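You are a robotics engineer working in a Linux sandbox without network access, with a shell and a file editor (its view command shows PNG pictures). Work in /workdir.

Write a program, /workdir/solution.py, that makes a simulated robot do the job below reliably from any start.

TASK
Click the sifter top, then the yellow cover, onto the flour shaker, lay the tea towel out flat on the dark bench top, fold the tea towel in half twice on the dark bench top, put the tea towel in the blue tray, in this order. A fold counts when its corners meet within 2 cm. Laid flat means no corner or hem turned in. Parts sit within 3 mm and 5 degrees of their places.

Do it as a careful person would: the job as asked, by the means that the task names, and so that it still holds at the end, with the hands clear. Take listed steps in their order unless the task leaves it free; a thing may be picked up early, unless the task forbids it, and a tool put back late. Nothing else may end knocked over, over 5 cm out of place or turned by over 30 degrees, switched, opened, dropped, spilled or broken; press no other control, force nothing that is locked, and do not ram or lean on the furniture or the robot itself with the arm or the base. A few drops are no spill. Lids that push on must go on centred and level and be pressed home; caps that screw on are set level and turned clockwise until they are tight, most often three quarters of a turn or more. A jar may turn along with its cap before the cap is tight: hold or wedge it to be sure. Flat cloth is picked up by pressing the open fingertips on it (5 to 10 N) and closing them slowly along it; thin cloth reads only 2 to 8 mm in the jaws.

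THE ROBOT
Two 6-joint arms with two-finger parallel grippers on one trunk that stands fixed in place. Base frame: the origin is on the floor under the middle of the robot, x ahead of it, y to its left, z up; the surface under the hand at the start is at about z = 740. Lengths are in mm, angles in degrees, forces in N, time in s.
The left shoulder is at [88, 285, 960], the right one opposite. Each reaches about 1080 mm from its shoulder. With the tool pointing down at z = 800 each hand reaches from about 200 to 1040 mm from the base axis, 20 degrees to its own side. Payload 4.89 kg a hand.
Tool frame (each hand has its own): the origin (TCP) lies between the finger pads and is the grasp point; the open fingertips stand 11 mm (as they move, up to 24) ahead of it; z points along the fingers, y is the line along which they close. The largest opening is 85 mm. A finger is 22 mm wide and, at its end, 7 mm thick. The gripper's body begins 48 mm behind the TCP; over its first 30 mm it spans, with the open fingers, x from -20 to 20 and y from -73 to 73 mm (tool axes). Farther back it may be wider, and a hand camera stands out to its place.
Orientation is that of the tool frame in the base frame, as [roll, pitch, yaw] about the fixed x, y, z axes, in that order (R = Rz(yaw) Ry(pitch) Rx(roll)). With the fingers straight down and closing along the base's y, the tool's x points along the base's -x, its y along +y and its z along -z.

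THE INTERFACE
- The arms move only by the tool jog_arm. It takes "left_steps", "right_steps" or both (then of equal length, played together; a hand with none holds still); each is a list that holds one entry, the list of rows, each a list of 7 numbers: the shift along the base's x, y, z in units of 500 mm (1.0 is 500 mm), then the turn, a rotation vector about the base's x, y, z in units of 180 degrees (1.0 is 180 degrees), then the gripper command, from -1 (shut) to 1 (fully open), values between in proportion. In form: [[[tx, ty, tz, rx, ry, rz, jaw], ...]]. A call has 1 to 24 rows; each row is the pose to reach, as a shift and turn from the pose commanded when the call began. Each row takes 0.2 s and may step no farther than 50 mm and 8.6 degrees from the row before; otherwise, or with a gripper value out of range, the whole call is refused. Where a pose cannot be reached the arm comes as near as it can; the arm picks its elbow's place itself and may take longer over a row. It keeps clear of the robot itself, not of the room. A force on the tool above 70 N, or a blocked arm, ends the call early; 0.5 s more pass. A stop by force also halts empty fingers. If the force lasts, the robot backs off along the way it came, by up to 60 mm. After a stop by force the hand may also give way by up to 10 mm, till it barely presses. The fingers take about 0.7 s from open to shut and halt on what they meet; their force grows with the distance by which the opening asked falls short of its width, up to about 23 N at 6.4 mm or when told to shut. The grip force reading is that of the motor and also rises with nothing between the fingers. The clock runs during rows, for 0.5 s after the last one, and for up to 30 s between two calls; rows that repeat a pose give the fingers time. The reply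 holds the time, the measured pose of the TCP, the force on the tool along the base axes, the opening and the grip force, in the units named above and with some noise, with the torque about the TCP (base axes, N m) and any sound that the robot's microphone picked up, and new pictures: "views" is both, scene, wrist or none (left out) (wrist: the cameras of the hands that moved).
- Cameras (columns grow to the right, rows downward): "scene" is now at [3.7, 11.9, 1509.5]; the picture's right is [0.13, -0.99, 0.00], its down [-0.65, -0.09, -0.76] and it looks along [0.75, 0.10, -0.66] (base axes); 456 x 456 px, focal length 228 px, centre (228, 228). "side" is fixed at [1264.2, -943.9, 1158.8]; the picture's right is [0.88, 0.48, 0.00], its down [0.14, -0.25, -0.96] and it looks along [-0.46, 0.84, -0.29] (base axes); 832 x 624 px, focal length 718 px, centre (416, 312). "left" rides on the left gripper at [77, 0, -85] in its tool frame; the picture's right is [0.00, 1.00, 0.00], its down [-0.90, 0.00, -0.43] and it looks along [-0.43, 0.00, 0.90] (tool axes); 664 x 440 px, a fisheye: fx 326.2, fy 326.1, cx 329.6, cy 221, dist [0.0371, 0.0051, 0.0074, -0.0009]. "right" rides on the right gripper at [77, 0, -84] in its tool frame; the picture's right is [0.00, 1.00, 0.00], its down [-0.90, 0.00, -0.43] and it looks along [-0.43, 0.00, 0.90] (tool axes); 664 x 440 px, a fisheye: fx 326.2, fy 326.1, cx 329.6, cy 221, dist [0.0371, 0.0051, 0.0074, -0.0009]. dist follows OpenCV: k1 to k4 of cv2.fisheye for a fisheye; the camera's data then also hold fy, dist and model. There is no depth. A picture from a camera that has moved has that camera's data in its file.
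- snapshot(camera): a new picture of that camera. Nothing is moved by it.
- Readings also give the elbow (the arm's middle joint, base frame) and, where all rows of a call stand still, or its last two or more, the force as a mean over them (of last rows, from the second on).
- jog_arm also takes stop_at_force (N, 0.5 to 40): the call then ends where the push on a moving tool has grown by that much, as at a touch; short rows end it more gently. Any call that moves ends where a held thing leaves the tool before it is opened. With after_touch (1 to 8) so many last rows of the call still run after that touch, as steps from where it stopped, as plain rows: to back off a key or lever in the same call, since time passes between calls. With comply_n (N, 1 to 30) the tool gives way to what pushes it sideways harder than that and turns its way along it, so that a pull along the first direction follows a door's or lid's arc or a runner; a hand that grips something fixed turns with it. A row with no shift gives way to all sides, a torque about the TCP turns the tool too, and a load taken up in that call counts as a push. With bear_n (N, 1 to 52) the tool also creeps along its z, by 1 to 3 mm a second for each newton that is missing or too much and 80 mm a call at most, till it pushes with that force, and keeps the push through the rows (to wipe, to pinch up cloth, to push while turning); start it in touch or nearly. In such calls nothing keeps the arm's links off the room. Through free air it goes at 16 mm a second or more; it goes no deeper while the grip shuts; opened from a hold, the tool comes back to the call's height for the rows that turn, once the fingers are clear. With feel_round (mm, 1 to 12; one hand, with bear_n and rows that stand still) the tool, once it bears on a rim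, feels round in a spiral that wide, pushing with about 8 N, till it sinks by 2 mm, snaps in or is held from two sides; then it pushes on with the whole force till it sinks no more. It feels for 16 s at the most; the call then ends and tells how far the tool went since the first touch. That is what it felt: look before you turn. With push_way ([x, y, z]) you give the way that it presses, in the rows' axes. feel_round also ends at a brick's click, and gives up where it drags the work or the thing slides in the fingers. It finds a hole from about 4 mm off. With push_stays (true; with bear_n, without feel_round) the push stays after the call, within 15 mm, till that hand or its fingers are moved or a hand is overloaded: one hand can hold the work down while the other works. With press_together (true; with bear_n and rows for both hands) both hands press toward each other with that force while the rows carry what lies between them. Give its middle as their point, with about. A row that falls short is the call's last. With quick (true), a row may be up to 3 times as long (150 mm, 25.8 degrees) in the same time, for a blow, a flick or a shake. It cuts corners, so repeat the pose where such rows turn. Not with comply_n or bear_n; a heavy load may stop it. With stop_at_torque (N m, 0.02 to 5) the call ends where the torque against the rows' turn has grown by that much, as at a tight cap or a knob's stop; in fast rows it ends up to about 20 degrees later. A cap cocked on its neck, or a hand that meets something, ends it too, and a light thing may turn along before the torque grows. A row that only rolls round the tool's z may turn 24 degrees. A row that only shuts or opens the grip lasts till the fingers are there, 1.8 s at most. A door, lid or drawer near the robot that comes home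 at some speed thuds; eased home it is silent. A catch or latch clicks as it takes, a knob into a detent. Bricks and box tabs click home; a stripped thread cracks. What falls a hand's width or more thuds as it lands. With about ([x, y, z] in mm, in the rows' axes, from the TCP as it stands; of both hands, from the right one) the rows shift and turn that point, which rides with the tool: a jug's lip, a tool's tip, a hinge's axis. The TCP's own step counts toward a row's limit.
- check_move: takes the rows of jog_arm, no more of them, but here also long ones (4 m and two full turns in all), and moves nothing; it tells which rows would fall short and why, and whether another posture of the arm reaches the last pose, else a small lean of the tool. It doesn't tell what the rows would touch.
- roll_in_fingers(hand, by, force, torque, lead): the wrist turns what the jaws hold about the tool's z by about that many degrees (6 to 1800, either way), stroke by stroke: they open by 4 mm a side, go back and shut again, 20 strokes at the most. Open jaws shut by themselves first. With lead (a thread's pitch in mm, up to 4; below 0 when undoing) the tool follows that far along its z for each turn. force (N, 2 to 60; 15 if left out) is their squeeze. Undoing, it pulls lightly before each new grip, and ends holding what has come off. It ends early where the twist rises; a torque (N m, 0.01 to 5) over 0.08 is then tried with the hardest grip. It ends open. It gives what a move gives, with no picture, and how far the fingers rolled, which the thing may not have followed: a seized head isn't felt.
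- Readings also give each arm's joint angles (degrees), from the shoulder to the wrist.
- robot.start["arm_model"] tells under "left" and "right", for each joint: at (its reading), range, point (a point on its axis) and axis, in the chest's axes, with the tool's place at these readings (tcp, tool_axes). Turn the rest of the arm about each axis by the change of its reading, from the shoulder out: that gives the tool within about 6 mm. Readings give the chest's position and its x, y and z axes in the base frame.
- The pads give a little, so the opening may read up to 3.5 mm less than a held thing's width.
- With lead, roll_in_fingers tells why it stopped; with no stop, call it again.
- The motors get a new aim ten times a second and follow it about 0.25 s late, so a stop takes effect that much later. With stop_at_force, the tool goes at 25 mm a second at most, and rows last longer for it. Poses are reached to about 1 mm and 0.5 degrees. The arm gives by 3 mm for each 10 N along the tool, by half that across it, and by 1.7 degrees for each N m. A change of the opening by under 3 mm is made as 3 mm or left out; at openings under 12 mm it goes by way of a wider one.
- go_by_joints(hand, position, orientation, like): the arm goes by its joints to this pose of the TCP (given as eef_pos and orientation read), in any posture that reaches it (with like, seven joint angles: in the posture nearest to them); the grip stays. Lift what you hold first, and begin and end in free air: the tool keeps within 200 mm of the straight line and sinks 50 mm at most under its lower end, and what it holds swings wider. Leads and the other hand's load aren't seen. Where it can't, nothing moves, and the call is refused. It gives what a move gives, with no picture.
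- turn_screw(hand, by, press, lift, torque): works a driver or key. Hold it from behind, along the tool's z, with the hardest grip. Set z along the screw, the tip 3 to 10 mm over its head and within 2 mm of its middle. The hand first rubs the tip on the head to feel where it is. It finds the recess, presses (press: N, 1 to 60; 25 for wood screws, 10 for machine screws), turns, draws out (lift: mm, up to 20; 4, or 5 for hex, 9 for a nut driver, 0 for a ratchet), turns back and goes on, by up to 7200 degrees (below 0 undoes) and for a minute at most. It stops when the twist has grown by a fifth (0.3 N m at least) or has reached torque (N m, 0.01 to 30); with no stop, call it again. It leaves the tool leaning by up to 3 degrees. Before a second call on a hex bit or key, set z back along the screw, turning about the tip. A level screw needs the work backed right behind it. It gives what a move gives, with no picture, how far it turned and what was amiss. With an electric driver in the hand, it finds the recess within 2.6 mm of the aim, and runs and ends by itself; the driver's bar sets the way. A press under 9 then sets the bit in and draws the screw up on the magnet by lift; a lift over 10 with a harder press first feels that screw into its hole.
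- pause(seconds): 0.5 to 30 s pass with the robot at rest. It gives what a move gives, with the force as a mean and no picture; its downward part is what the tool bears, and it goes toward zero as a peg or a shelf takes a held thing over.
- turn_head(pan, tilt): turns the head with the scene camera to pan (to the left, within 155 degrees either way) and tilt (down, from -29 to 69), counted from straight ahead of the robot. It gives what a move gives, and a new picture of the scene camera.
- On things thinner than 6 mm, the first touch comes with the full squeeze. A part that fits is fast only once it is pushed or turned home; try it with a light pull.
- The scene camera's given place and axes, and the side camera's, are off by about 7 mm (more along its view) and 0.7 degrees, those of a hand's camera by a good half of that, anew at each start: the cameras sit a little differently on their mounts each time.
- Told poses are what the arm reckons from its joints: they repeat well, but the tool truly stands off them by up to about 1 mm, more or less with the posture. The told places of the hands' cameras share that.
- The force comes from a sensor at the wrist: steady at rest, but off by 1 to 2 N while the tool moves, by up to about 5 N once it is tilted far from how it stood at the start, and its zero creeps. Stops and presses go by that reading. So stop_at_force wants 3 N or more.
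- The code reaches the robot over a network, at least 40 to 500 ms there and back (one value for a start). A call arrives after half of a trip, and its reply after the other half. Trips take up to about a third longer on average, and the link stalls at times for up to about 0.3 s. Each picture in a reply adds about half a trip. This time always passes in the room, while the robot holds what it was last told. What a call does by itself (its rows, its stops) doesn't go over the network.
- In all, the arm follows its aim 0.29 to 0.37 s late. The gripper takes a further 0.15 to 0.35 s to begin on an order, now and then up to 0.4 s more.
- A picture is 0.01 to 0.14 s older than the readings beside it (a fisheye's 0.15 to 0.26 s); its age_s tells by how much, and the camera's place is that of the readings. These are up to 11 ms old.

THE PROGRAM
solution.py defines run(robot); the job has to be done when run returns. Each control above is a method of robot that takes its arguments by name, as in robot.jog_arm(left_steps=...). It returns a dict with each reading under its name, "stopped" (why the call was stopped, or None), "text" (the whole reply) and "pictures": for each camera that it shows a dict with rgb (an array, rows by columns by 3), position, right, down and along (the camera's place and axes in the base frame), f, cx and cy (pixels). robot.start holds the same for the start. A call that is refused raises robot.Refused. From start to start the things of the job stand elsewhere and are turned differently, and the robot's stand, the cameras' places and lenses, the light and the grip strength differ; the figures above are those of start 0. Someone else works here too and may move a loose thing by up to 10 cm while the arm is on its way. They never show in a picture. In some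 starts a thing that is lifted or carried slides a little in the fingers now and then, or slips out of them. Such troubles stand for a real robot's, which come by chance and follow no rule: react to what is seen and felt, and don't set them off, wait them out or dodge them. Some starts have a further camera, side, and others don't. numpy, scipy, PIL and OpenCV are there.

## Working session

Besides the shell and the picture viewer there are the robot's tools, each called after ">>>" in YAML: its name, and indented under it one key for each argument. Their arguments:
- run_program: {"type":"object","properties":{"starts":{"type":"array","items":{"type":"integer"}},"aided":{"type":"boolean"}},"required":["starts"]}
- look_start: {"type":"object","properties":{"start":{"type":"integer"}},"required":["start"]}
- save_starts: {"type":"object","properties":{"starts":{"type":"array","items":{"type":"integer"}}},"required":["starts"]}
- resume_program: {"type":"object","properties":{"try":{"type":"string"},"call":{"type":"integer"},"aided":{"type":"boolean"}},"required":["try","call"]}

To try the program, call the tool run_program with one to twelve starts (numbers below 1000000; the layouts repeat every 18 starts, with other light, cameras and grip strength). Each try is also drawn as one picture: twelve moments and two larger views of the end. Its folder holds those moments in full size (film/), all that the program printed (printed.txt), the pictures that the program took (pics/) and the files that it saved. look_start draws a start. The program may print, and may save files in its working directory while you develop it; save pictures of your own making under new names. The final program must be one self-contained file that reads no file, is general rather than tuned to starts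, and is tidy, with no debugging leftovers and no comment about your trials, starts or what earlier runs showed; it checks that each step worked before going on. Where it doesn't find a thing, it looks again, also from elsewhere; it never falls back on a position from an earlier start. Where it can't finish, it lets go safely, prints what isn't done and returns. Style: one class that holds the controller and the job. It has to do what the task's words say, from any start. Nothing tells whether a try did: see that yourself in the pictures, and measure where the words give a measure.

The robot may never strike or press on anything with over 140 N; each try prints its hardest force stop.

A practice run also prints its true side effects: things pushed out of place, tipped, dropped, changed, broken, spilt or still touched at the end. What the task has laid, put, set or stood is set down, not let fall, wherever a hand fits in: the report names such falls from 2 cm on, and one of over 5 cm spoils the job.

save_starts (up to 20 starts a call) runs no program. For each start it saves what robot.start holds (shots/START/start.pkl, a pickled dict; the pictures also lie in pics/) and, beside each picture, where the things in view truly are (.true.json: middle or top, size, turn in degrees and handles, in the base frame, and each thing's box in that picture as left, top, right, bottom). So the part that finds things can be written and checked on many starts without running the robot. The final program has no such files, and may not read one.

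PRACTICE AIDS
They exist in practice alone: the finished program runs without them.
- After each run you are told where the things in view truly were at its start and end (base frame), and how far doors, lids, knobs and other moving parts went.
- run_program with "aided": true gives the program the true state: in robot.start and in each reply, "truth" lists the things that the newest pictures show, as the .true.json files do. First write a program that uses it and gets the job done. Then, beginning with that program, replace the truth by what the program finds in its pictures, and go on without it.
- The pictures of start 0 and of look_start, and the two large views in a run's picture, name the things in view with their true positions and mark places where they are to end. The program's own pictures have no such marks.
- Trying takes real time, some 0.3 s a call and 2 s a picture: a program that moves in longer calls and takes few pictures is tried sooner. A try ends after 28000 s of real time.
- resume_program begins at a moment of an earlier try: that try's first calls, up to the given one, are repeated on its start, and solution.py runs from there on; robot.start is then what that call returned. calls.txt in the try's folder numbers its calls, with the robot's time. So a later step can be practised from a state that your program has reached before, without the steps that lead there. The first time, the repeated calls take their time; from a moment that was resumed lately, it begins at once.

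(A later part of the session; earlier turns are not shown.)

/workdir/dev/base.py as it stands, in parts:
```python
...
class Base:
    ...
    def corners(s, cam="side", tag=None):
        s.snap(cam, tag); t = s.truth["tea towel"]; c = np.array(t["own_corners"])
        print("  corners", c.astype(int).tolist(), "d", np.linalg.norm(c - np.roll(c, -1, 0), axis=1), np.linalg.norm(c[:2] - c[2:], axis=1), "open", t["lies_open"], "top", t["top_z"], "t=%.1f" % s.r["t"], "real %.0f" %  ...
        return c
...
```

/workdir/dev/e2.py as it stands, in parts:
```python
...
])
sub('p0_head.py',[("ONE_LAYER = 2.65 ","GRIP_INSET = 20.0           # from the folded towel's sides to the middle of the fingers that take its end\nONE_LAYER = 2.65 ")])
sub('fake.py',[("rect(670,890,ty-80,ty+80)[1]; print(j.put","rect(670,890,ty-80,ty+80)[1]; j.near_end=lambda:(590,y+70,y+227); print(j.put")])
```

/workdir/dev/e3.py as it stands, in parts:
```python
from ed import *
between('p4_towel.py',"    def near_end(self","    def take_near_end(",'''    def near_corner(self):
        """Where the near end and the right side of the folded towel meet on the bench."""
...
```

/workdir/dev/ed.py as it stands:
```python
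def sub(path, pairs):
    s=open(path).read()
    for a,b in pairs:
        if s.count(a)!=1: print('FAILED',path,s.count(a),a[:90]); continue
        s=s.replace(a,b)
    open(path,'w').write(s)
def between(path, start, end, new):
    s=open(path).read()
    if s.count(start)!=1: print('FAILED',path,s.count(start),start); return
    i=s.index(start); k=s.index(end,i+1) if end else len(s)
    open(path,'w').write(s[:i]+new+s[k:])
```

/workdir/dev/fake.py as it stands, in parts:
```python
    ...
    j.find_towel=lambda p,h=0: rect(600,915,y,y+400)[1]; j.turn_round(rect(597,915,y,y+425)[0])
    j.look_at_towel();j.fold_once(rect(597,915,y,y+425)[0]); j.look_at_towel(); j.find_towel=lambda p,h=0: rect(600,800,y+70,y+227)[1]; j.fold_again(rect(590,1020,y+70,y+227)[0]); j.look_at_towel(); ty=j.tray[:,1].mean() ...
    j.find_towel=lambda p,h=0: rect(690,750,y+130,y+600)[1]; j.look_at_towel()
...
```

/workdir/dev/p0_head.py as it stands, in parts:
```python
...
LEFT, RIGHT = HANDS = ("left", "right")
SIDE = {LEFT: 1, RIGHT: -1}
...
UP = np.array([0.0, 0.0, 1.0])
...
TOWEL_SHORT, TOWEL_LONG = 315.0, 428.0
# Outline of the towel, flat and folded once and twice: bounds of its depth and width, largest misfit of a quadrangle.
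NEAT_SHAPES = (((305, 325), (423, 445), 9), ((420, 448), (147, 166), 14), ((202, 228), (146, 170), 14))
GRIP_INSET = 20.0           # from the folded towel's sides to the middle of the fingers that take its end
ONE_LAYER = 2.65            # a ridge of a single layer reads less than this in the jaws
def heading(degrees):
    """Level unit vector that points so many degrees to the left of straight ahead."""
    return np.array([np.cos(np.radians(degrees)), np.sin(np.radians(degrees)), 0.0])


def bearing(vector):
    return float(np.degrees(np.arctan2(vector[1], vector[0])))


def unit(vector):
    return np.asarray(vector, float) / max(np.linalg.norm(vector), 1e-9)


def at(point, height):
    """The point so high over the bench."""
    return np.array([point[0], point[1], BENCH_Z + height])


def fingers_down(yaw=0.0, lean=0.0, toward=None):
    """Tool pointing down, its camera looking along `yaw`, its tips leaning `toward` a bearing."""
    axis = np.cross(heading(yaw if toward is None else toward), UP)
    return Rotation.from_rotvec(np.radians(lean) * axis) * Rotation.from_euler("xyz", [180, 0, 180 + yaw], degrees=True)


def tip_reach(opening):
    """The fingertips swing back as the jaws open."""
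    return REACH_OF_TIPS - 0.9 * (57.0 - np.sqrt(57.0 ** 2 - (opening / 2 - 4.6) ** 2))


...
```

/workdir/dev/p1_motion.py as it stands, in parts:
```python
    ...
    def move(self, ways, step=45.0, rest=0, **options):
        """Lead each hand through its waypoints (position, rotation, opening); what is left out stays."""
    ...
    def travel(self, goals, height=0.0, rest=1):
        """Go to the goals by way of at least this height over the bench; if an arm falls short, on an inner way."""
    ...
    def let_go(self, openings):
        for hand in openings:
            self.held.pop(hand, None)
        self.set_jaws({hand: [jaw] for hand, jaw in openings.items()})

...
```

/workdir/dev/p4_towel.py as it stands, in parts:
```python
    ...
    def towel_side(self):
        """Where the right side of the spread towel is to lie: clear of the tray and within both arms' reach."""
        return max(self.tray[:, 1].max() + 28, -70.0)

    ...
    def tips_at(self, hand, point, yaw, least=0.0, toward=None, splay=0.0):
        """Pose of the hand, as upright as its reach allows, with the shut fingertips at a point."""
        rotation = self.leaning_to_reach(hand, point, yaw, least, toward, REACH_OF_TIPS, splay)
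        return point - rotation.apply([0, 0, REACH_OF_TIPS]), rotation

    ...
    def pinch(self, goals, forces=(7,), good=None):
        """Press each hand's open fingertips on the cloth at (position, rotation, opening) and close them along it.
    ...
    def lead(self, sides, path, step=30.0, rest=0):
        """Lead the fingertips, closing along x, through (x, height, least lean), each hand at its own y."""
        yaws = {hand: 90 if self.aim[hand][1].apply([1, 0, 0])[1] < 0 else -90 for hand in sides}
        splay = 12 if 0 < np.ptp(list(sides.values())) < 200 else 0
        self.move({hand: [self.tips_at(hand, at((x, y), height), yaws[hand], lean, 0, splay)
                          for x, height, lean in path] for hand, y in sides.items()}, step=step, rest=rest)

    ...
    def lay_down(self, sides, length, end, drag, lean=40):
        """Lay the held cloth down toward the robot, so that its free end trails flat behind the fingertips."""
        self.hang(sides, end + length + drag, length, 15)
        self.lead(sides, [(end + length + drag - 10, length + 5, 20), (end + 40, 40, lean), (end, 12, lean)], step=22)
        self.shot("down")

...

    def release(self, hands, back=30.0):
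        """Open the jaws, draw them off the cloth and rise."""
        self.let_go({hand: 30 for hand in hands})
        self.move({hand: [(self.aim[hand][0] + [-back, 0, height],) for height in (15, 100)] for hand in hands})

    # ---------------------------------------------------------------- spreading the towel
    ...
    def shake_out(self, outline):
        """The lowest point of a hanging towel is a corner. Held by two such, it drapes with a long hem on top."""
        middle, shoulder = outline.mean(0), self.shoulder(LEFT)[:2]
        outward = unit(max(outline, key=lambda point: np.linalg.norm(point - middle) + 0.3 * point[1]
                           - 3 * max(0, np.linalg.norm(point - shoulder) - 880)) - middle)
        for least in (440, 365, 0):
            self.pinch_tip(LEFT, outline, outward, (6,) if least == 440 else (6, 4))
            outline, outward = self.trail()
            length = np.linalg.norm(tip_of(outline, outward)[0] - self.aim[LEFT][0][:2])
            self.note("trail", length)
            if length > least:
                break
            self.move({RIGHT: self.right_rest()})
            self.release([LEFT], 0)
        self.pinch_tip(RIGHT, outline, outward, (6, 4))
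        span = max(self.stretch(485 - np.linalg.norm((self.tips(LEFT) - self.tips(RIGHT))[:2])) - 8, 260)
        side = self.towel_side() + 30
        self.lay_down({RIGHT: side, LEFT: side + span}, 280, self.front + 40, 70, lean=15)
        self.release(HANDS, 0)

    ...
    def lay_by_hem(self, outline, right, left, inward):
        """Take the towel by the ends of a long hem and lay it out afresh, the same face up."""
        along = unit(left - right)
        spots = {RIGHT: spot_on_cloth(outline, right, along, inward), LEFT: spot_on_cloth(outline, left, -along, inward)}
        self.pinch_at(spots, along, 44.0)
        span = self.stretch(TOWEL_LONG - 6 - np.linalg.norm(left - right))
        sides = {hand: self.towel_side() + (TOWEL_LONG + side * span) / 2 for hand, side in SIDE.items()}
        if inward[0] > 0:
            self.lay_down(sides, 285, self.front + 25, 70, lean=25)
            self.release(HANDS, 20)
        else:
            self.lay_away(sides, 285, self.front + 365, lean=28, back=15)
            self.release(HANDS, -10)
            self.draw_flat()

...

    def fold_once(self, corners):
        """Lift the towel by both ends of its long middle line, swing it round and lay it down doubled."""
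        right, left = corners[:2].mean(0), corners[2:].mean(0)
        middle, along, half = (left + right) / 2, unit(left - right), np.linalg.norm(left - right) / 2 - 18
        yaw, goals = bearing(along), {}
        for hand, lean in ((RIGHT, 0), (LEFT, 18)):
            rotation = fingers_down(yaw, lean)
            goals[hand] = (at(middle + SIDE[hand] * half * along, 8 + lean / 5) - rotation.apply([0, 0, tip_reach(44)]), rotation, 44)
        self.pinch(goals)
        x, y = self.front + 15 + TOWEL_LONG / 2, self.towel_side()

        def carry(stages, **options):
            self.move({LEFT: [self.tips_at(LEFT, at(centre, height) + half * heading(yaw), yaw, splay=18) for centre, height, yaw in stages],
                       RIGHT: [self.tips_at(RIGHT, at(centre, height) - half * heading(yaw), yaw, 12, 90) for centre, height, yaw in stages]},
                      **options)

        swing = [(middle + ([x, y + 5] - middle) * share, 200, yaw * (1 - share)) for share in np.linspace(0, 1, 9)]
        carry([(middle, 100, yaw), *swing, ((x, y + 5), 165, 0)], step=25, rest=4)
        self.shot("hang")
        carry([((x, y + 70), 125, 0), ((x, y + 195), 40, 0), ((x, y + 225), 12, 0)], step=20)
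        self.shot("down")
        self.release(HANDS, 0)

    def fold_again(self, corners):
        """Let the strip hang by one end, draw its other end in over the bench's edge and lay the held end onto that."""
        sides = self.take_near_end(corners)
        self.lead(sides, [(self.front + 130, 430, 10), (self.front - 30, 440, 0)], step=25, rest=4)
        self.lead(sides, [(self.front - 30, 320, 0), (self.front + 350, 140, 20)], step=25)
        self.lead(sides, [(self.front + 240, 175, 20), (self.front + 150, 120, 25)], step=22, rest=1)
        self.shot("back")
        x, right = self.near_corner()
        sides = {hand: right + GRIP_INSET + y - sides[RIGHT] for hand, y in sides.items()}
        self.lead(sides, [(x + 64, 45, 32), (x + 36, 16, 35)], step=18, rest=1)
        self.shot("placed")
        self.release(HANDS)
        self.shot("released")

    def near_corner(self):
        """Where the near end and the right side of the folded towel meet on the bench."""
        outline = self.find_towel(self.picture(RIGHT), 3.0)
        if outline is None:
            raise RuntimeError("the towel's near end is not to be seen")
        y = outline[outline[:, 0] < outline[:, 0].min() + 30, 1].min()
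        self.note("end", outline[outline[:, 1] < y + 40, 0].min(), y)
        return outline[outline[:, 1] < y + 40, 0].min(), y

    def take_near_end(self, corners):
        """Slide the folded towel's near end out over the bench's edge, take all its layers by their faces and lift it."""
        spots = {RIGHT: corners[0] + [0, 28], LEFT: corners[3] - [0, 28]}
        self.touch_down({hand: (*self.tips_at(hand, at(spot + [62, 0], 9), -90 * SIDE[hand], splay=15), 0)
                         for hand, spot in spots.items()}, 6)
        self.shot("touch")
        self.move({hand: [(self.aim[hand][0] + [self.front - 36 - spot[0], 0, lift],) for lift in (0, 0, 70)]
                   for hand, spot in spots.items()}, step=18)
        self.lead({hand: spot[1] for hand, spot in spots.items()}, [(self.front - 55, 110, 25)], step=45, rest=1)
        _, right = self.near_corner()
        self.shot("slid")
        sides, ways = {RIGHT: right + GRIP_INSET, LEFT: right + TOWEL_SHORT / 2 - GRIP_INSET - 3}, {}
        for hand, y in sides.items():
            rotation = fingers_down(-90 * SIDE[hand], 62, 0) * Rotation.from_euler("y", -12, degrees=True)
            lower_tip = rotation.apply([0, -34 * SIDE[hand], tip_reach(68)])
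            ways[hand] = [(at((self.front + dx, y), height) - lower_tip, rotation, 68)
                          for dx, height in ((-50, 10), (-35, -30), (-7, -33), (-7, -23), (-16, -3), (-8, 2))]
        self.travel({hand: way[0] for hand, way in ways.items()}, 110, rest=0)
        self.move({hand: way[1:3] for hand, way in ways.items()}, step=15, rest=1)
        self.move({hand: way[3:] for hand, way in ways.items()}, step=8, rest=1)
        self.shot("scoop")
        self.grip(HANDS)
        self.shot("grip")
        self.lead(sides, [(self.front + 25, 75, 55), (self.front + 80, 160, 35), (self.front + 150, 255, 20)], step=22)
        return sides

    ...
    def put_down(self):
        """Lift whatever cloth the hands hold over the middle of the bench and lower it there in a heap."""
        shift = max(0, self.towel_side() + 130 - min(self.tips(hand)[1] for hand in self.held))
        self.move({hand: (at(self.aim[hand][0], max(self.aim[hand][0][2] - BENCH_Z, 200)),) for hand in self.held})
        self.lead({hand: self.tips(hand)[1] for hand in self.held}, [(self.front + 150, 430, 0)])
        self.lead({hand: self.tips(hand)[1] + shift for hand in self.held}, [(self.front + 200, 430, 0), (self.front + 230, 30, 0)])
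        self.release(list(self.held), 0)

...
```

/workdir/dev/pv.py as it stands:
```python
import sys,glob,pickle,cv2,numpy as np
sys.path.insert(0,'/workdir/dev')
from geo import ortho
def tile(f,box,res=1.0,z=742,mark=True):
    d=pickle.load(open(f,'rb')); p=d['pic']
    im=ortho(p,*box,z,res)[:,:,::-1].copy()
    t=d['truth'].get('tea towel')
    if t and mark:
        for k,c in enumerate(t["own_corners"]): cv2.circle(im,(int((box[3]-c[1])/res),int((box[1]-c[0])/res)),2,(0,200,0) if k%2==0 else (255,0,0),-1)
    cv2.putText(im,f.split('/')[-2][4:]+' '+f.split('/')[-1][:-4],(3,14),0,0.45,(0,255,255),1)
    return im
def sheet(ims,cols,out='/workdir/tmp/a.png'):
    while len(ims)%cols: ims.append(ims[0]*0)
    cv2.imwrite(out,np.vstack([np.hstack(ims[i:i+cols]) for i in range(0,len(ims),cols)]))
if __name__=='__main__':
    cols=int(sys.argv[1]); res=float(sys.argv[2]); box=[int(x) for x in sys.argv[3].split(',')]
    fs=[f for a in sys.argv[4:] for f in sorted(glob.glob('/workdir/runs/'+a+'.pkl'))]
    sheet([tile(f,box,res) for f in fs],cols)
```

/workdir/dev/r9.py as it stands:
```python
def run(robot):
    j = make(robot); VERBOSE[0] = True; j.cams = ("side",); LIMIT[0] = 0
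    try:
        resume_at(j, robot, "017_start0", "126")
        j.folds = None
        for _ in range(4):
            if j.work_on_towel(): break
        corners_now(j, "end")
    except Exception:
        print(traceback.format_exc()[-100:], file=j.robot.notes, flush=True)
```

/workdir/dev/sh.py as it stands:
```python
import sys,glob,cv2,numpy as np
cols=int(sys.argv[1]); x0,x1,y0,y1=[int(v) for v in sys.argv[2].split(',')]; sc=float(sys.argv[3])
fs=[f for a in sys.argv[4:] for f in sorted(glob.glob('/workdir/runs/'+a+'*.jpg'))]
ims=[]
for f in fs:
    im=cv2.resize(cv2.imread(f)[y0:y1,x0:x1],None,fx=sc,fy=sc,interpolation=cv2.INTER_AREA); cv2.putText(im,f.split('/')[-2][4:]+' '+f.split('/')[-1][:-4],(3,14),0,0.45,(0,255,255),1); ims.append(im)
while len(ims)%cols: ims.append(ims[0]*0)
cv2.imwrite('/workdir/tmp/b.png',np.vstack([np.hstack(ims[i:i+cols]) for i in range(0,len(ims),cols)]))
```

View /workdir/tmp/c.png

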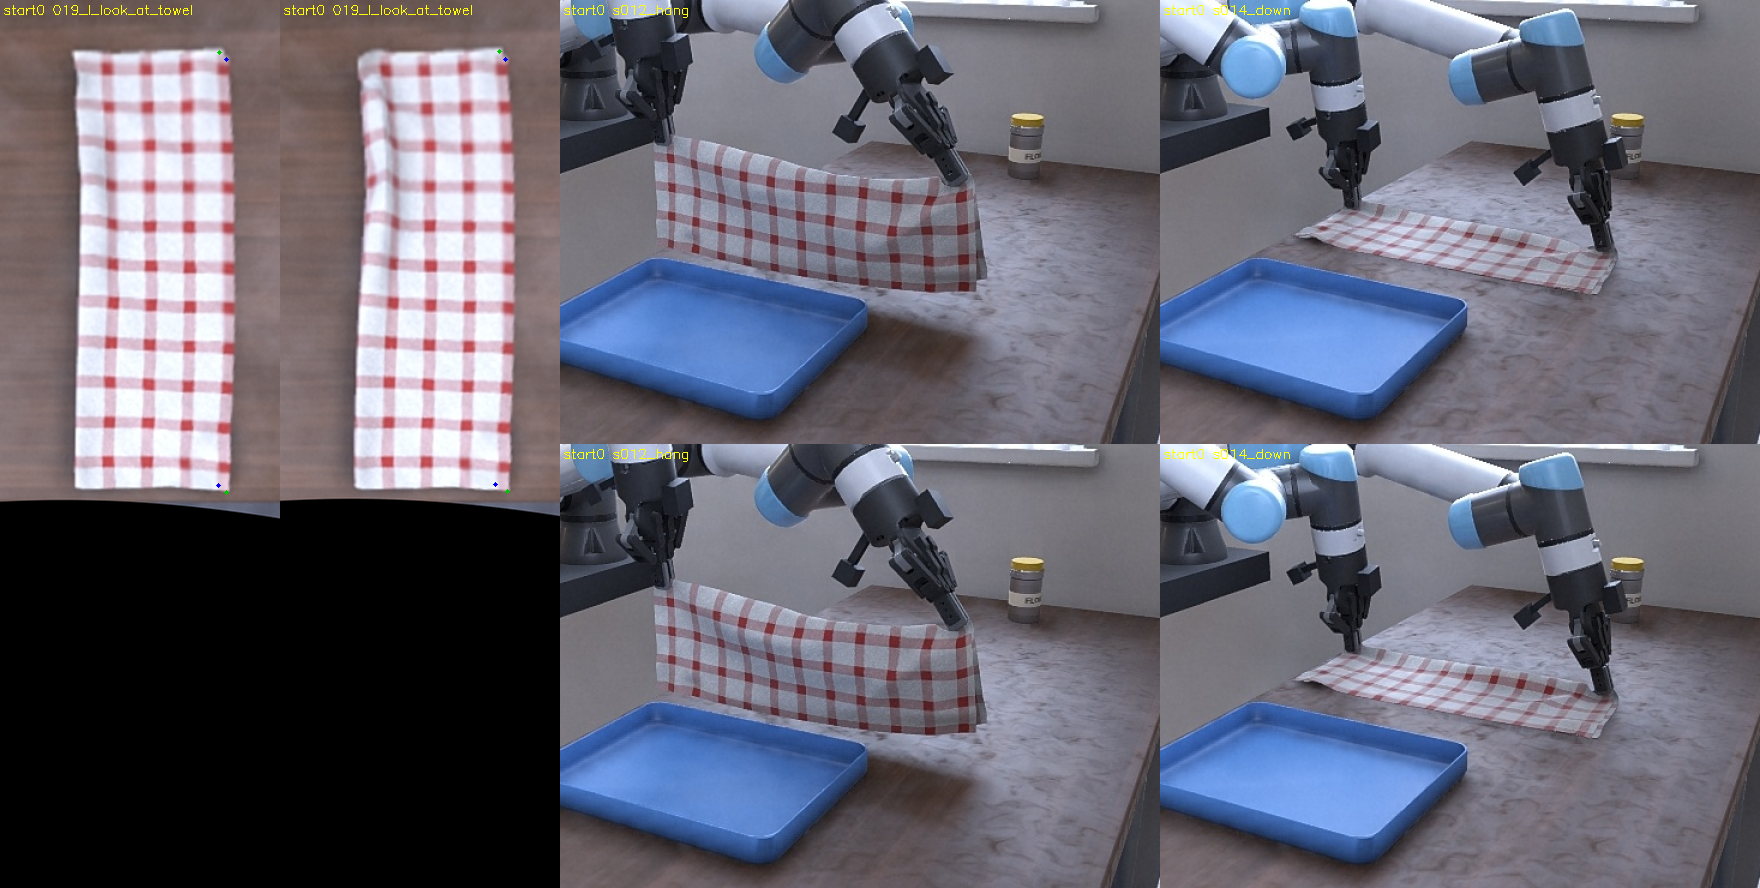

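```bash
cd /workdir/dev; cat > e4.py <<'E'
from ed import *
between('p4_towel.py',"    def fold_once(self","    def fold_again(",'''    def fold_once(self, corners):
        """Lift the towel by both ends of its long middle line, swing it round and lay it down doubled toward the left."""
        right, left = corners[:2].mean(0), corners[2:].mean(0)
        middle, half, start = (left + right) / 2, np.linalg.norm(left - right) / 2 - 18, bearing(left - right)
        splays = {RIGHT: 0, LEFT: 27}

        def poses(centre, height, yaw, lean=0):
            return {hand: self.tips_at(hand, at(centre, height) + side * (half + 1) * heading(yaw), yaw,
                                       lean * (hand == LEFT), -90 if lean else None, splays[hand]) for hand, side in SIDE.items()}

        goals = {}
        for hand, side in SIDE.items():
            rotation = fingers_down(start, splays[hand])
            spot = at(middle, 8 + splays[hand] / 5) + side * half * heading(start)
            goals[hand] = (spot - rotation.apply([0, 0, tip_reach(44)]), rotation, 44)
        self.pinch(goals)
        x, y = self.front + 15 + TOWEL_LONG / 2, max(self.towel_side() + 10, 5)
        swing = [poses(middle + ([x, y] - middle) * share, 200, start * (1 - share)) for share in np.linspace(0, 1, 9)]
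        stages = [poses(middle, 100, start), *swing, poses((x, y), 170, 0)]
        self.move({hand: [stage[hand] for stage in stages] for hand in HANDS}, step=25, rest=4)
        self.shot("hang")
        stages = [poses((x, y + 65), 125, 0), poses((x, y + 190), 38, 0, 15), poses((x, y + 220), 10, 0, 22)]
        self.move({hand: [stage[hand] for stage in stages] for hand in HANDS}, step=20)
        self.shot("down")
        self.release(HANDS, (0, 20))

''')
sub('p4_towel.py',[
('''    def release(self, hands, back=30.0):
        """Open the jaws, draw them off the cloth and rise."""
        self.let_go({hand: 30 for hand in hands})
        self.move({hand: [(self.aim[hand][0] + [-back, 0, height],) for height in (15, 100)] for hand in hands})
''','''    def release(self, hands, shift=(0, 0)):
        """Open the jaws, draw them off the cloth by a level shift and rise."""
        self.let_go({hand: 30 for hand in hands})
        self.move({hand: [(self.aim[hand][0] + [*shift, height],) for height in (15, 100)] for hand in hands})
'''),
("self.release([LEFT], 0)","self.release([LEFT])"),
("self.release(HANDS, 20)","self.release(HANDS, (-20, 0))"),
("self.release(HANDS, -10)","self.release(HANDS, (10, 0))"),
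('self.shot("placed")\n        self.release(HANDS)','self.shot("placed")\n        self.release(HANDS, (-30, 0))'),
("step=22)\n        self.release(HANDS)","step=22)\n        self.release(HANDS, (-30, 0))"),
("self.release(HANDS, 0)","self.release(HANDS)"),
("self.release(list(self.held), 0)","self.release(list(self.held))"),
("""        self.lead(sides, [(self.front + 130, 430, 10), (self.front - 30, 440, 0)], step=25, rest=4)
""","""        self.lead(sides, [(self.front + 130, 430, 10)], step=25)
        sides = {hand: self.towel_side() + 70 + y - sides[RIGHT] for hand, y in sides.items()}
        self.lead(sides, [(self.front - 30, 440, 0)], step=20, rest=4)
"""),
])
sub('p0_head.py',[("((420, 448), (147, 166), 14)","((420, 448), (140, 166), 14)")])
E
python3 e4.py; grep -n "release(" p*.py
./mk.sh p0_head.py p1_motion.py p2_vision.py p3_lids.py p4_towel.py p5_job.py devwrap.py r9.py; sed -i 's/rect(590,1020,y+70,y+227)/rect(590,1020,90,247)/; s/rect(600,800,y+70,y+227)/rect(600,800,90,247)/' fake.py; python3 fake.py 2>&1 | tail
```

```text
p4_towel.py:127:    def release(self, hands, shift=(0, 0)):
p4_towel.py:162:            self.release([LEFT])
p4_towel.py:167:        self.release(HANDS)
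p4_towel.py:189:            self.release(HANDS, (-20, 0))
p4_towel.py:192:            self.release(HANDS, (10, 0))
p4_towel.py:251:        self.release(HANDS, (0, 20))
p4_towel.py:266:        self.release(HANDS, (-30, 0))
p4_towel.py:313:        self.release(HANDS, (-30, 0))
p4_towel.py:336:        self.release(list(self.held))
ok
013_start0 -70.0
  short left [534. 228. 774.] ['fold_again', 'take_near_end']
  short left [544. 228. 748.] ['fold_again', 'take_near_end']
True
013_start2 -0.08497923242452998
  short left [533. 228. 774.] ['fold_again', 'take_near_end']
  short left [543. 228. 748.] ['fold_again', 'take_near_end']
True
```

>>> resume_program:
  try: "017_start0"
  call: 126
  aided: true

```text
start 0: the program ran to its end; ended at 379 s after 73 calls; force stops 0; side effects: none; picture: runs/049_start0/film.png
truly, at the start (base frame, mm): flour shaker middle [653.0, 537.0, 784.0], turned -114.0 degrees; sifter top middle [682.0, 343.0, 751.0], turned 150.0 degrees; shaker cover middle [765.0, 599.0, 747.0], turned 11.0 degrees; tea towel middle [860.0, 106.0, 760.0], its own corners [[804.0, 229.0, 741.0], [800.0, 120.0, 741.0], [970.0, 1.0, 741.0], [823.0, 46.0, 773.0]], 20% lying open; dark bench top top [885.0, 100.0, 740.0], turned -90.0 degrees; linen tray top [780.0, -245.0, 744.0], turned -90.0 degrees; blue tray middle [780.0, -245.0, 755.0], turned -90.0 degrees
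truly, at the end (base frame, mm): flour shaker middle [926.0, 571.0, 784.0], turned -115.0 degrees; sifter top middle [926.0, 571.0, 831.0], turned 147.0 degrees; shaker cover middle [926.0, 571.0, 841.0], turned 12.0 degrees; tea towel middle [779.0, -242.0, 749.0], its own corners [[685.0, -325.0, 752.0], [688.0, -321.0, 747.0], [668.0, -315.0, 747.0], [680.0, -327.0, 745.0]], 27% lying open; dark bench top top [885.0, 100.0, 740.0], turned -90.0 degrees; linen tray top [780.0, -245.0, 744.0], turned -90.0 degrees; blue tray middle [780.0, -245.0, 755.0], turned -90.0 degrees
```

```bash
cd /workdir/dev; cat ../runs/049_start0/notes.txt | cut -c1-220; ls ../runs/049_start0/*.pkl
```

```text
look #3 t252 0 [313,431,314,427] 4 | open 0.97 top 9 sides [311 426 311 426]
CHECKPOINT flat call 3 t=252 real 6
pinch #8 t264 [23,22] [23,23] 
    hang [[587, 0, 22], [600, 16, 23], [1029, -17, 36], [1019, -17, 31]] top 179.0 tips [[1003, 5, 165], [609, 5, 165]]
    down [[589, 84, 4], [595, 90, 1], [1029, 89, 1], [1022, 87, 2]] top 24.0 tips [[1004, 225, 10], [609, 225, 10]]
look #19 t286 1 [440,151,434,158] 7 | open 0.49 top 23 gaps [7, 10, 427, 433, 434, 440]
CHECKPOINT f1 call 19 t=286 real 143
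    touch [[589, 83, 6], [595, 90, 1], [1029, 89, 1], [1022, 86, 2]] top 23.0 tips [[654, 207, 5], [654, 109, 5]]
end #26 t297 580 84 
    slid [[554, 84, -23], [564, 91, -27], [981, 87, 1], [973, 85, 2]] top 22.0 tips [[522, 208, 108], [522, 107, 106]]
    scoop [[550, 85, 25], [567, 94, 7], [981, 87, 1], [973, 85, 2]] top 27.0 tips [[592, 217, 29], [592, 106, 29]]
pinch #32 t306 [23,22] [28,23] 
    grip [[562, 96, 45], [574, 98, 38], [981, 87, 1], [973, 85, 2]] top 49.0 tips [[592, 217, 29], [592, 106, 29]]
    back [[713, -10, 150], [718, -8, 138], [594, -8, 2], [603, -22, 1]] top 150.0 tips [[727, 114, 121], [727, 0, 120]]
end #40 t324 593 -21 
    placed [[610, -10, 44], [617, -8, 32], [588, -7, 2], [598, -21, 1]] top 44.0 tips [[629, 113, 15], [629, -1, 16]]
    released [[592, -15, 9], [600, -11, 4], [585, -7, 3], [595, -21, 1]] top 26.0 tips [[599, 113, 115], [599, -1, 116]]
look #48 t336 2 [216,159,219,153] 7 | open 0.26 top 26 gaps [10, 10, 11, 12, 15, 17]
CHECKPOINT f2 call 48 t=336 real 367
    touch [[592, -15, 8], [600, -11, 4], [585, -7, 3], [595, -21, 1]] top 26.0 tips [[651, 106, 7], [651, 11, 7]]
end #56 t347 580 -19 
    slid [[548, -17, 2], [558, -13, -6], [549, -9, -20], [556, -22, -14]] top 27.0 tips [[522, 107, 107], [522, 10, 107]]
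    scoop [[551, -16, 19], [557, -12, 14], [544, -7, 18], [553, -20, 11]] top 37.0 tips [[592, 113, 29], [591, 2, 29]]
pinch #62 t356 [39,22] [44,23] 
    grip [[568, -13, 43], [574, -10, 38], [563, -7, 43], [573, -18, 37]] top 48.0 tips [[592, 113, 29], [591, 2, 29]]
tray #70 t375 [231,166,211,163] 13 | open 0.27 top 28 gaps [7, 8, 10, 17, 20, 20]
look #73 t379 None [229,155,210,153] 15 | open 0.27 top 28 gaps [7, 8, 10, 17, 20, 20]
                                                    ^^^^^^^^^^^^^^^^^^^^^^^^^^^
TimeoutError: limit

../runs/049_start0/003_l_look_at_towel.pkl
../runs/049_start0/019_l_look_at_towel.pkl
../runs/049_start0/026_r_near_corner.pkl
../runs/049_start0/040_r_near_corner.pkl
../runs/049_start0/048_l_look_at_towel.pkl
../runs/049_start0/049_r_put_in_tray.pkl
../runs/049_start0/056_r_near_corner.pkl
../runs/049_start0/070_r_put_in_tray.pkl
../runs/049_start0/073_l_look_at_towel.pkl
../runs/049_start0/cp_f1.pkl
../runs/049_start0/cp_f2.pkl
../runs/049_start0/cp_flat.pkl
```

```bash
cd /workdir/dev; python3 pv.py 3 0.6 560,860,-60,180 '049_start0/040*' '049_start0/048*' '049_start0/056*'; cp ../tmp/a.png ../tmp/a1.png; python3 pv.py 2 0.6 630,930,-365,-125 '049_start0/070*' '049_start0/073*';  python3 sh.py 4 230,600,230,520 1.35 '049_start0/s04' '049_start0/s05' '049_start0/s06'; python3 -c "
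import cv2,numpy as np
a=np.hstack([cv2.imread('/workdir/tmp/a1.png'),cv2.imread('/workdir/tmp/a.png')]); b=cv2.imread('/workdir/tmp/b.png'); w=min(a.shape[1],b.shape[1]); cv2.imwrite('/workdir/tmp/c.png',np.vstack([a[:,:w],b[:,:w]]))"
```

```text
(no output)
```

View /workdir/tmp/c.png

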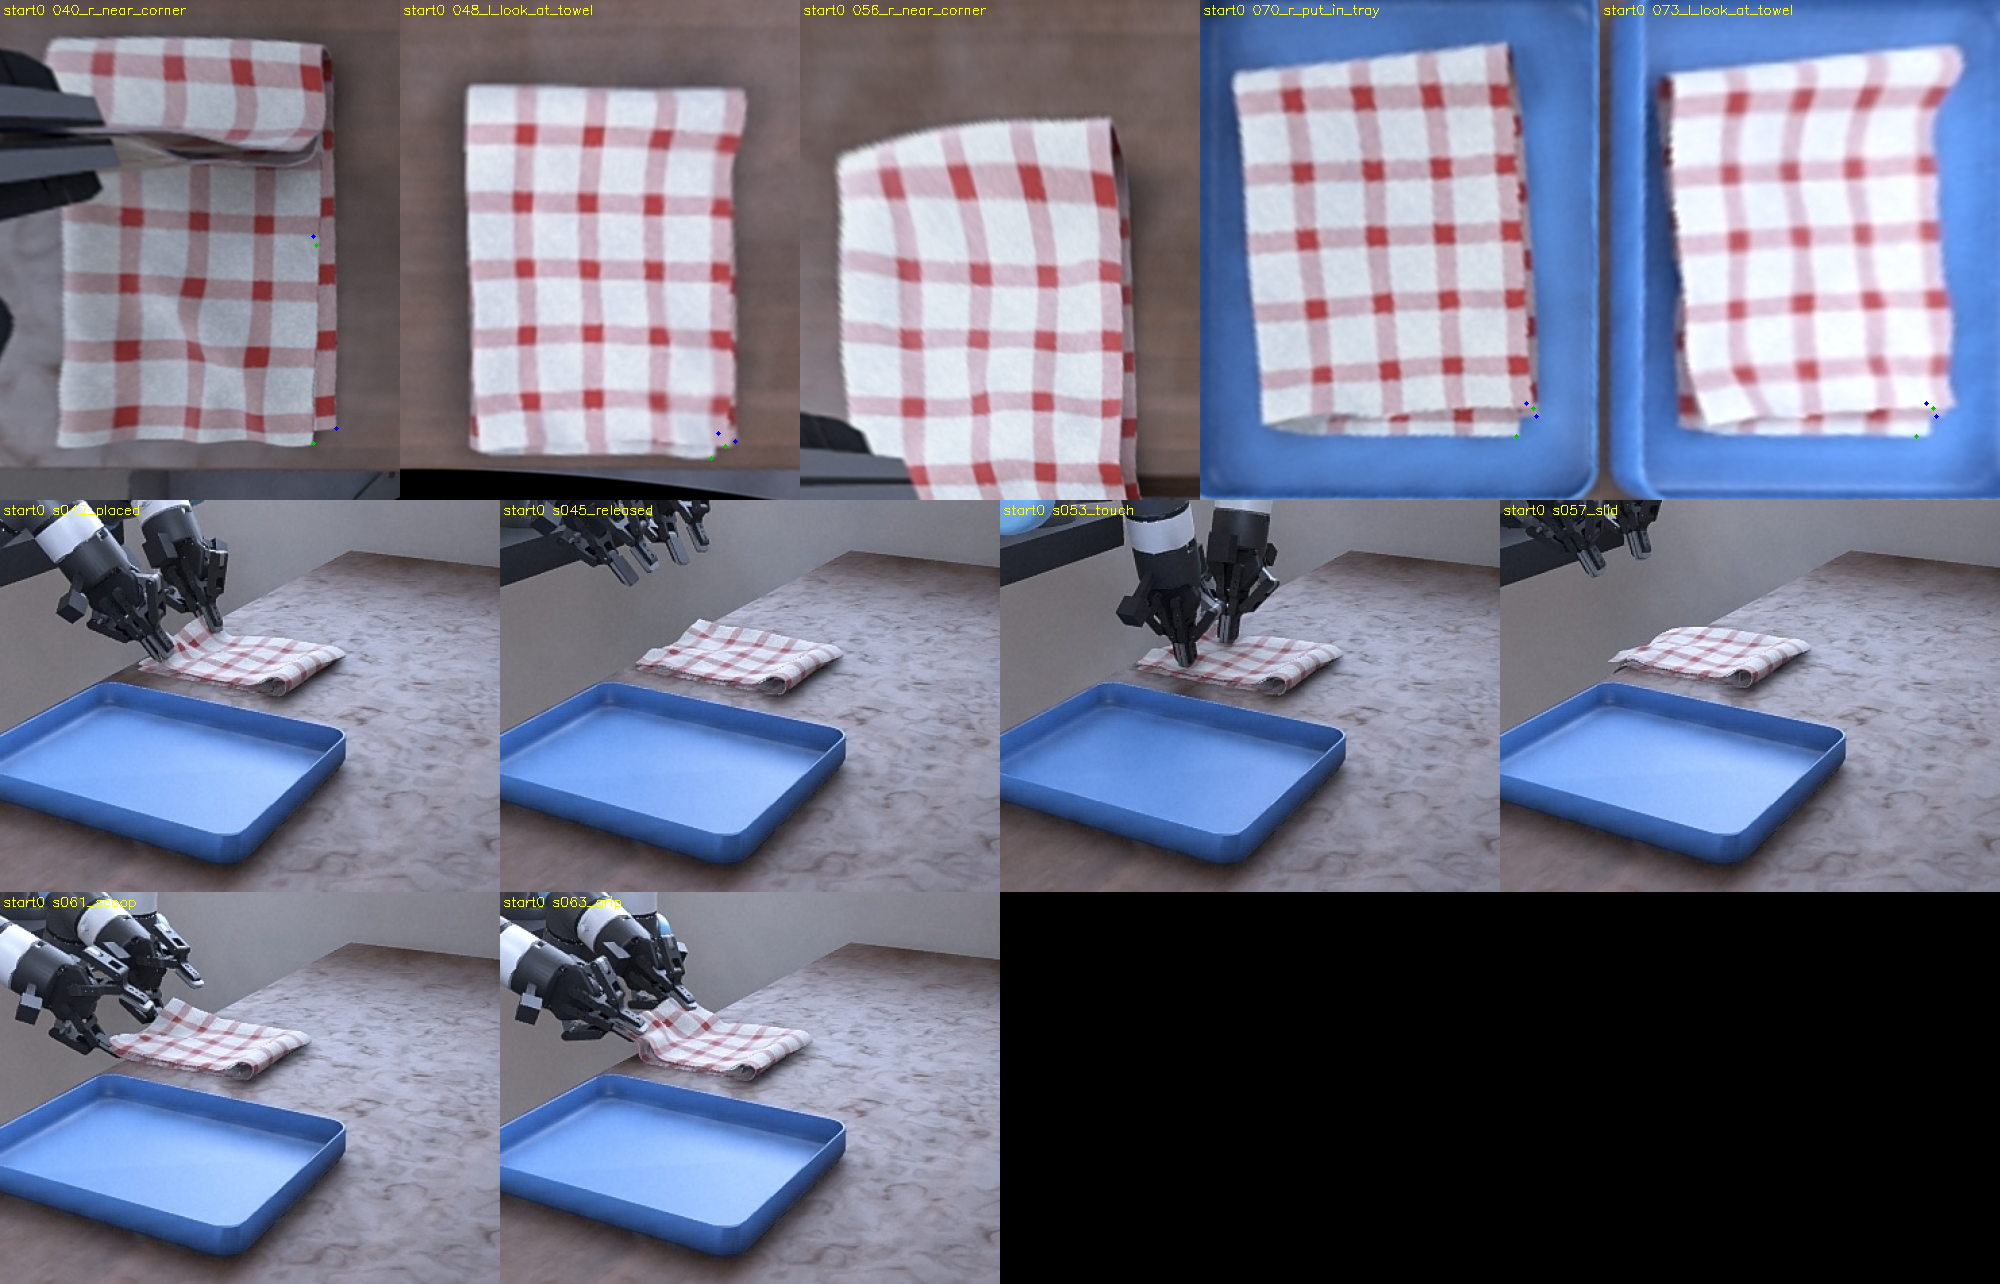

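```bash
cd /workdir/dev; cat > e5.py <<'E'
from ed import *
between('p4_towel.py',"    def fold_again(self","    def near_corner(",'''    def press_spine(self, corners):
        """Pat the strip's fold flat from end to end, each time pushing it a little outward."""
        near, along = at(corners[3] - [0, 12], 0), unit(at(corners[2], 0) - at(corners[3], 0))
        for distance in (35, 85, 135, 185):
            spots = {RIGHT: near + distance * along, LEFT: near + (distance + 210) * along}
            goals = {hand: self.tips_at(hand, at(spot, 5), -90 * SIDE[hand]) for hand, spot in spots.items()}
            over = {hand: (position + [0, -14, 28], rotation, 0) for hand, (position, rotation) in goals.items()}
            self.travel(over, 110 if distance < 50 else 0, rest=0)
            self.move(goals, step=12)
            self.move({hand: (None,) for hand in HANDS}, rest=2, bear_n=6)
            self.move({hand: (self.aim[hand][0] + 28 * UP,) for hand in HANDS})
        self.shot("ironed")

    def fold_again(self, corners):
        """Let the strip hang by one end, draw its other end in over the bench's edge and lay the held end onto that."""
        if IRON:
            self.press_spine(corners)
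        sides = self.take_near_end(corners)
        self.lead(sides, [(self.front + 130, 430, 10)], step=25)
        sides = {hand: self.towel_side() + 70 + y - sides[RIGHT] for hand, y in sides.items()}
        self.lead(sides, [(self.front - 30, 440, 0)], step=20, rest=4)
        self.lead(sides, [(self.front - 30, 320, 0), (self.front + 365, 140, 20)], step=25)
        self.lead(sides, [(self.front + 255, 175, 20), (self.front + 100, 55, 30)], step=22, rest=1)
        self.shot("back")
        x, right = self.near_corner()
        sides = {hand: right + GRIP_INSET + y - sides[RIGHT] for hand, y in sides.items()}
        self.lead(sides, [(x + 58, 42, 32), (x + 30, 16, 35)], step=15, rest=1)
        self.release(HANDS, (-30, 0))
        self.shot("released")

''')
sub('p4_towel.py',[("max(self.towel_side() + 10, 5)","max(self.towel_side() + 10, -5)"),
('        self.shot("touch")\n',''),('        self.shot("scoop")\n',''),('        self.shot("slid")\n','')])
sub('p0_head.py',[("GRIP_INSET = 20.0 ","IRON = True\nGRIP_INSET = 20.0 ")])
E
python3 e5.py
./mk.sh p0_head.py p1_motion.py p2_vision.py p3_lids.py p4_towel.py p5_job.py devwrap.py r9.py; sed -i 's/rect(590,1020,90,247)/rect(590,1020,80,237)/; s/rect(600,800,90,247)/rect(600,800,80,237)/' fake.py; python3 fake.py 2>&1 | tail
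```

```text
ok
013_start0 -70.0
True
013_start2 -0.08497923242452998
  short left [543. 218. 748.] ['fold_again', 'take_near_end']
True
```

>>> resume_program:
  try: "017_start0"
  call: 126
  aided: true

```text
start 0: the program ran to its end; ended at 367 s after 61 calls; force stops 0; side effects: none; picture: runs/050_start0/film.png
truly, at the start (base frame, mm): flour shaker middle [653.0, 537.0, 784.0], turned -114.0 degrees; sifter top middle [682.0, 343.0, 751.0], turned 150.0 degrees; shaker cover middle [765.0, 599.0, 747.0], turned 11.0 degrees; tea towel middle [860.0, 106.0, 760.0], its own corners [[804.0, 229.0, 741.0], [800.0, 120.0, 741.0], [970.0, 1.0, 741.0], [823.0, 46.0, 773.0]], 20% lying open; dark bench top top [885.0, 100.0, 740.0], turned -90.0 degrees; linen tray top [780.0, -245.0, 744.0], turned -90.0 degrees; blue tray middle [780.0, -245.0, 755.0], turned -90.0 degrees
truly, at the end (base frame, mm): flour shaker middle [926.0, 571.0, 784.0], turned -115.0 degrees; sifter top middle [926.0, 571.0, 831.0], turned 147.0 degrees; shaker cover middle [926.0, 571.0, 841.0], turned 12.0 degrees; tea towel middle [708.0, 52.0, 745.0], its own corners [[650.0, -50.0, 744.0], [643.0, -46.0, 743.0], [585.0, 1.0, 741.0], [620.0, -51.0, 741.0]], 29% lying open; dark bench top top [885.0, 100.0, 740.0], turned -90.0 degrees; linen tray top [780.0, -245.0, 744.0], turned -90.0 degrees; blue tray middle [780.0, -245.0, 755.0], turned -90.0 degrees
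```

```bash
cd /workdir/dev; cat ../runs/050_start0/notes.txt | cut -c1-220; ls ../runs/050_start0/*.pkl
```

```text
look #3 t252 0 [313,431,314,427] 4 | open 0.97 top 9 sides [311 426 311 426]
CHECKPOINT flat call 3 t=252 real 7
pinch #8 t270 [23,21] [23,23] 
    hang [[583, -11, 24], [597, 6, 23], [1025, -20, 21], [1016, -19, 18]] top 179.0 tips [[1003, -4, 166], [608, -5, 165]]
    down [[585, 74, 3], [591, 81, 1], [1026, 74, 1], [1017, 72, 2]] top 24.0 tips [[1004, 215, 10], [609, 215, 10]]
look #19 t293 1 [436,154,433,157] 8 | open 0.51 top 14 gaps [9, 9, 426, 432, 435, 441]
CHECKPOINT f1 call 19 t=293 real 166
    ironed [[587, 76, 4], [592, 81, 1], [1025, 76, 1], [1016, 73, 2]] top 10.0 tips [[987, 208, 32], [777, 210, 31]]
end #42 t326 580 77 
pinch #46 t334 [103,23] [32,23] 
    grip [[591, 74, 28], [589, 80, 29], [979, 74, 1], [970, 72, 2]] top 40.0 tips [[592, 210, 29], [592, 98, 28]]
    back [[678, -24, 55], [675, -18, 58], [605, 5, 1], [633, -48, 1]] top 79.0 tips [[678, 114, 55], [677, 0, 56]]
end #54 t355 629 -45 
    released [[650, -50, 4], [643, -46, 3], [585, 1, 1], [620, -51, 1]] top 32.0 tips [[629, 90, 116], [629, -24, 116]]
look #61 t367 None [217,170,232,174] 13 | open 0.29 top 32 gaps [8, 23, 30, 62, 74, 82]
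                                                    ^^^^^^^^^^^^^^^^^^^^^^^^^^^
TimeoutError: limit

../runs/050_start0/003_l_look_at_towel.pkl
../runs/050_start0/019_l_look_at_towel.pkl
../runs/050_start0/042_r_near_corner.pkl
../runs/050_start0/054_r_near_corner.pkl
../runs/050_start0/061_l_look_at_towel.pkl
../runs/050_start0/cp_f1.pkl
../runs/050_start0/cp_flat.pkl
```

```bash
cd /workdir/dev; python3 pv.py 3 0.7 560,900,-90,260 '050_start0/042*' '050_start0/054*' '050_start0/061*'; python3 sh.py 4 230,600,200,520 1.05 '050_start0/s03' '050_start0/s04' '050_start0/s05'; python3 -c "
import cv2,numpy as np
a=cv2.imread('/workdir/tmp/a.png'); b=cv2.imread('/workdir/tmp/b.png'); w=min(a.shape[1],b.shape[1]); cv2.imwrite('/workdir/tmp/c.png',np.vstack([a[:,:w],b[:,:w]]))"; sed -n '40,54p' ../runs/050_start0/log.txt | cut -c1-260
```

```text
40 t=324.0 work_on_towel>fold_again>take_near_end {} | l [603.9, 200.4, 835.3] F[-1.1, -1.6, -0.8] w0.0 g16.5 | r [603.3, 88.7, 835.2] F[-0.2, 0.6, -0.5] w0.0 g18.6 
41 t=325.7 fold_again>take_near_end>lead {} | l [511.7, 199.0, 868.6] F[-0.5, -1.4, 1.8] w0.0 g17.1 | r [512.1, 89.1, 868.5] F[0.9, -0.2, -1.0] w0.0 g19.0 
42 snapshot {'camera': 'right'} near_corner>picture>picture
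43 t=328.2 fold_again>take_near_end>travel {} | l [529.0, 215.4, 787.1] F[0.2, -1.4, 4.2] w68.3 g0.1 | r [529.2, 94.0, 787.2] F[1.7, -0.5, -0.4] w68.8 g0.1 
44 t=330.1 work_on_towel>fold_again>take_near_end {} | l [572.7, 215.2, 744.1] F[-0.2, -1.3, 4.4] w68.3 g0.1 | r [572.1, 93.2, 745.0] F[1.4, -0.1, -0.9] w68.8 g0.1 
45 t=332.4 work_on_towel>fold_again>take_near_end {} | l [571.4, 215.2, 780.2] F[0.0, -0.9, 4.2] w68.3 g0.1 | r [571.4, 93.3, 779.5] F[1.8, -0.4, -1.4] w68.8 g0.2 
46 t=334.1 take_near_end>grip>set_jaws {} | l [571.4, 215.2, 780.1] F[-0.1, -1.1, 4.3] w10.3 g22.9 | r [571.6, 93.3, 779.5] F[1.6, -0.3, -1.5] w3.2 g22.9 
47 snapshot {'camera': 'side'} fold_again>take_near_end>_shot
48 t=337.9 fold_again>take_near_end>lead {} | l [719.1, 215.5, 1016.4] F[-0.4, -1.3, 0.8] w9.9 g22.8 | r [719.0, 91.9, 1016.5] F[0.5, 0.1, -1.3] w2.8 g23.3 
49 t=340.2 work_on_towel>fold_again>lead {} | l [702.9, 215.3, 1192.6] F[-0.6, -1.4, 0.4] w3.2 g22.1 | r [703.2, 92.0, 1193.1] F[0.5, 0.1, -1.2] w2.8 g22.7 
50 t=343.7 work_on_towel>fold_again>lead {} | l [546.9, 119.2, 1203.6] F[-1.2, -1.2, -0.9] w3.2 g23.1 | r [547.5, -4.6, 1202.6] F[0.3, 0.4, -0.7] w2.8 g22.9 
51 t=349.8 work_on_towel>fold_again>lead {} | l [934.2, 119.3, 902.7] F[-0.7, -1.4, 1.0] w3.2 g22.4 | r [933.8, -5.4, 902.3] F[0.4, 0.2, -0.9] w2.8 g22.8 
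52 t=354.8 work_on_towel>fold_again>lead {} | l [666.2, 119.0, 815.1] F[-0.2, -1.7, 2.2] w3.2 g22.7 | r [665.4, -5.1, 816.8] F[1.7, -0.5, -0.8] w2.3 g22.5 
53 snapshot {'camera': 'side'} work_on_towel>fold_again>_shot
54 snapshot {'camera': 'right'} near_corner>picture>picture
```

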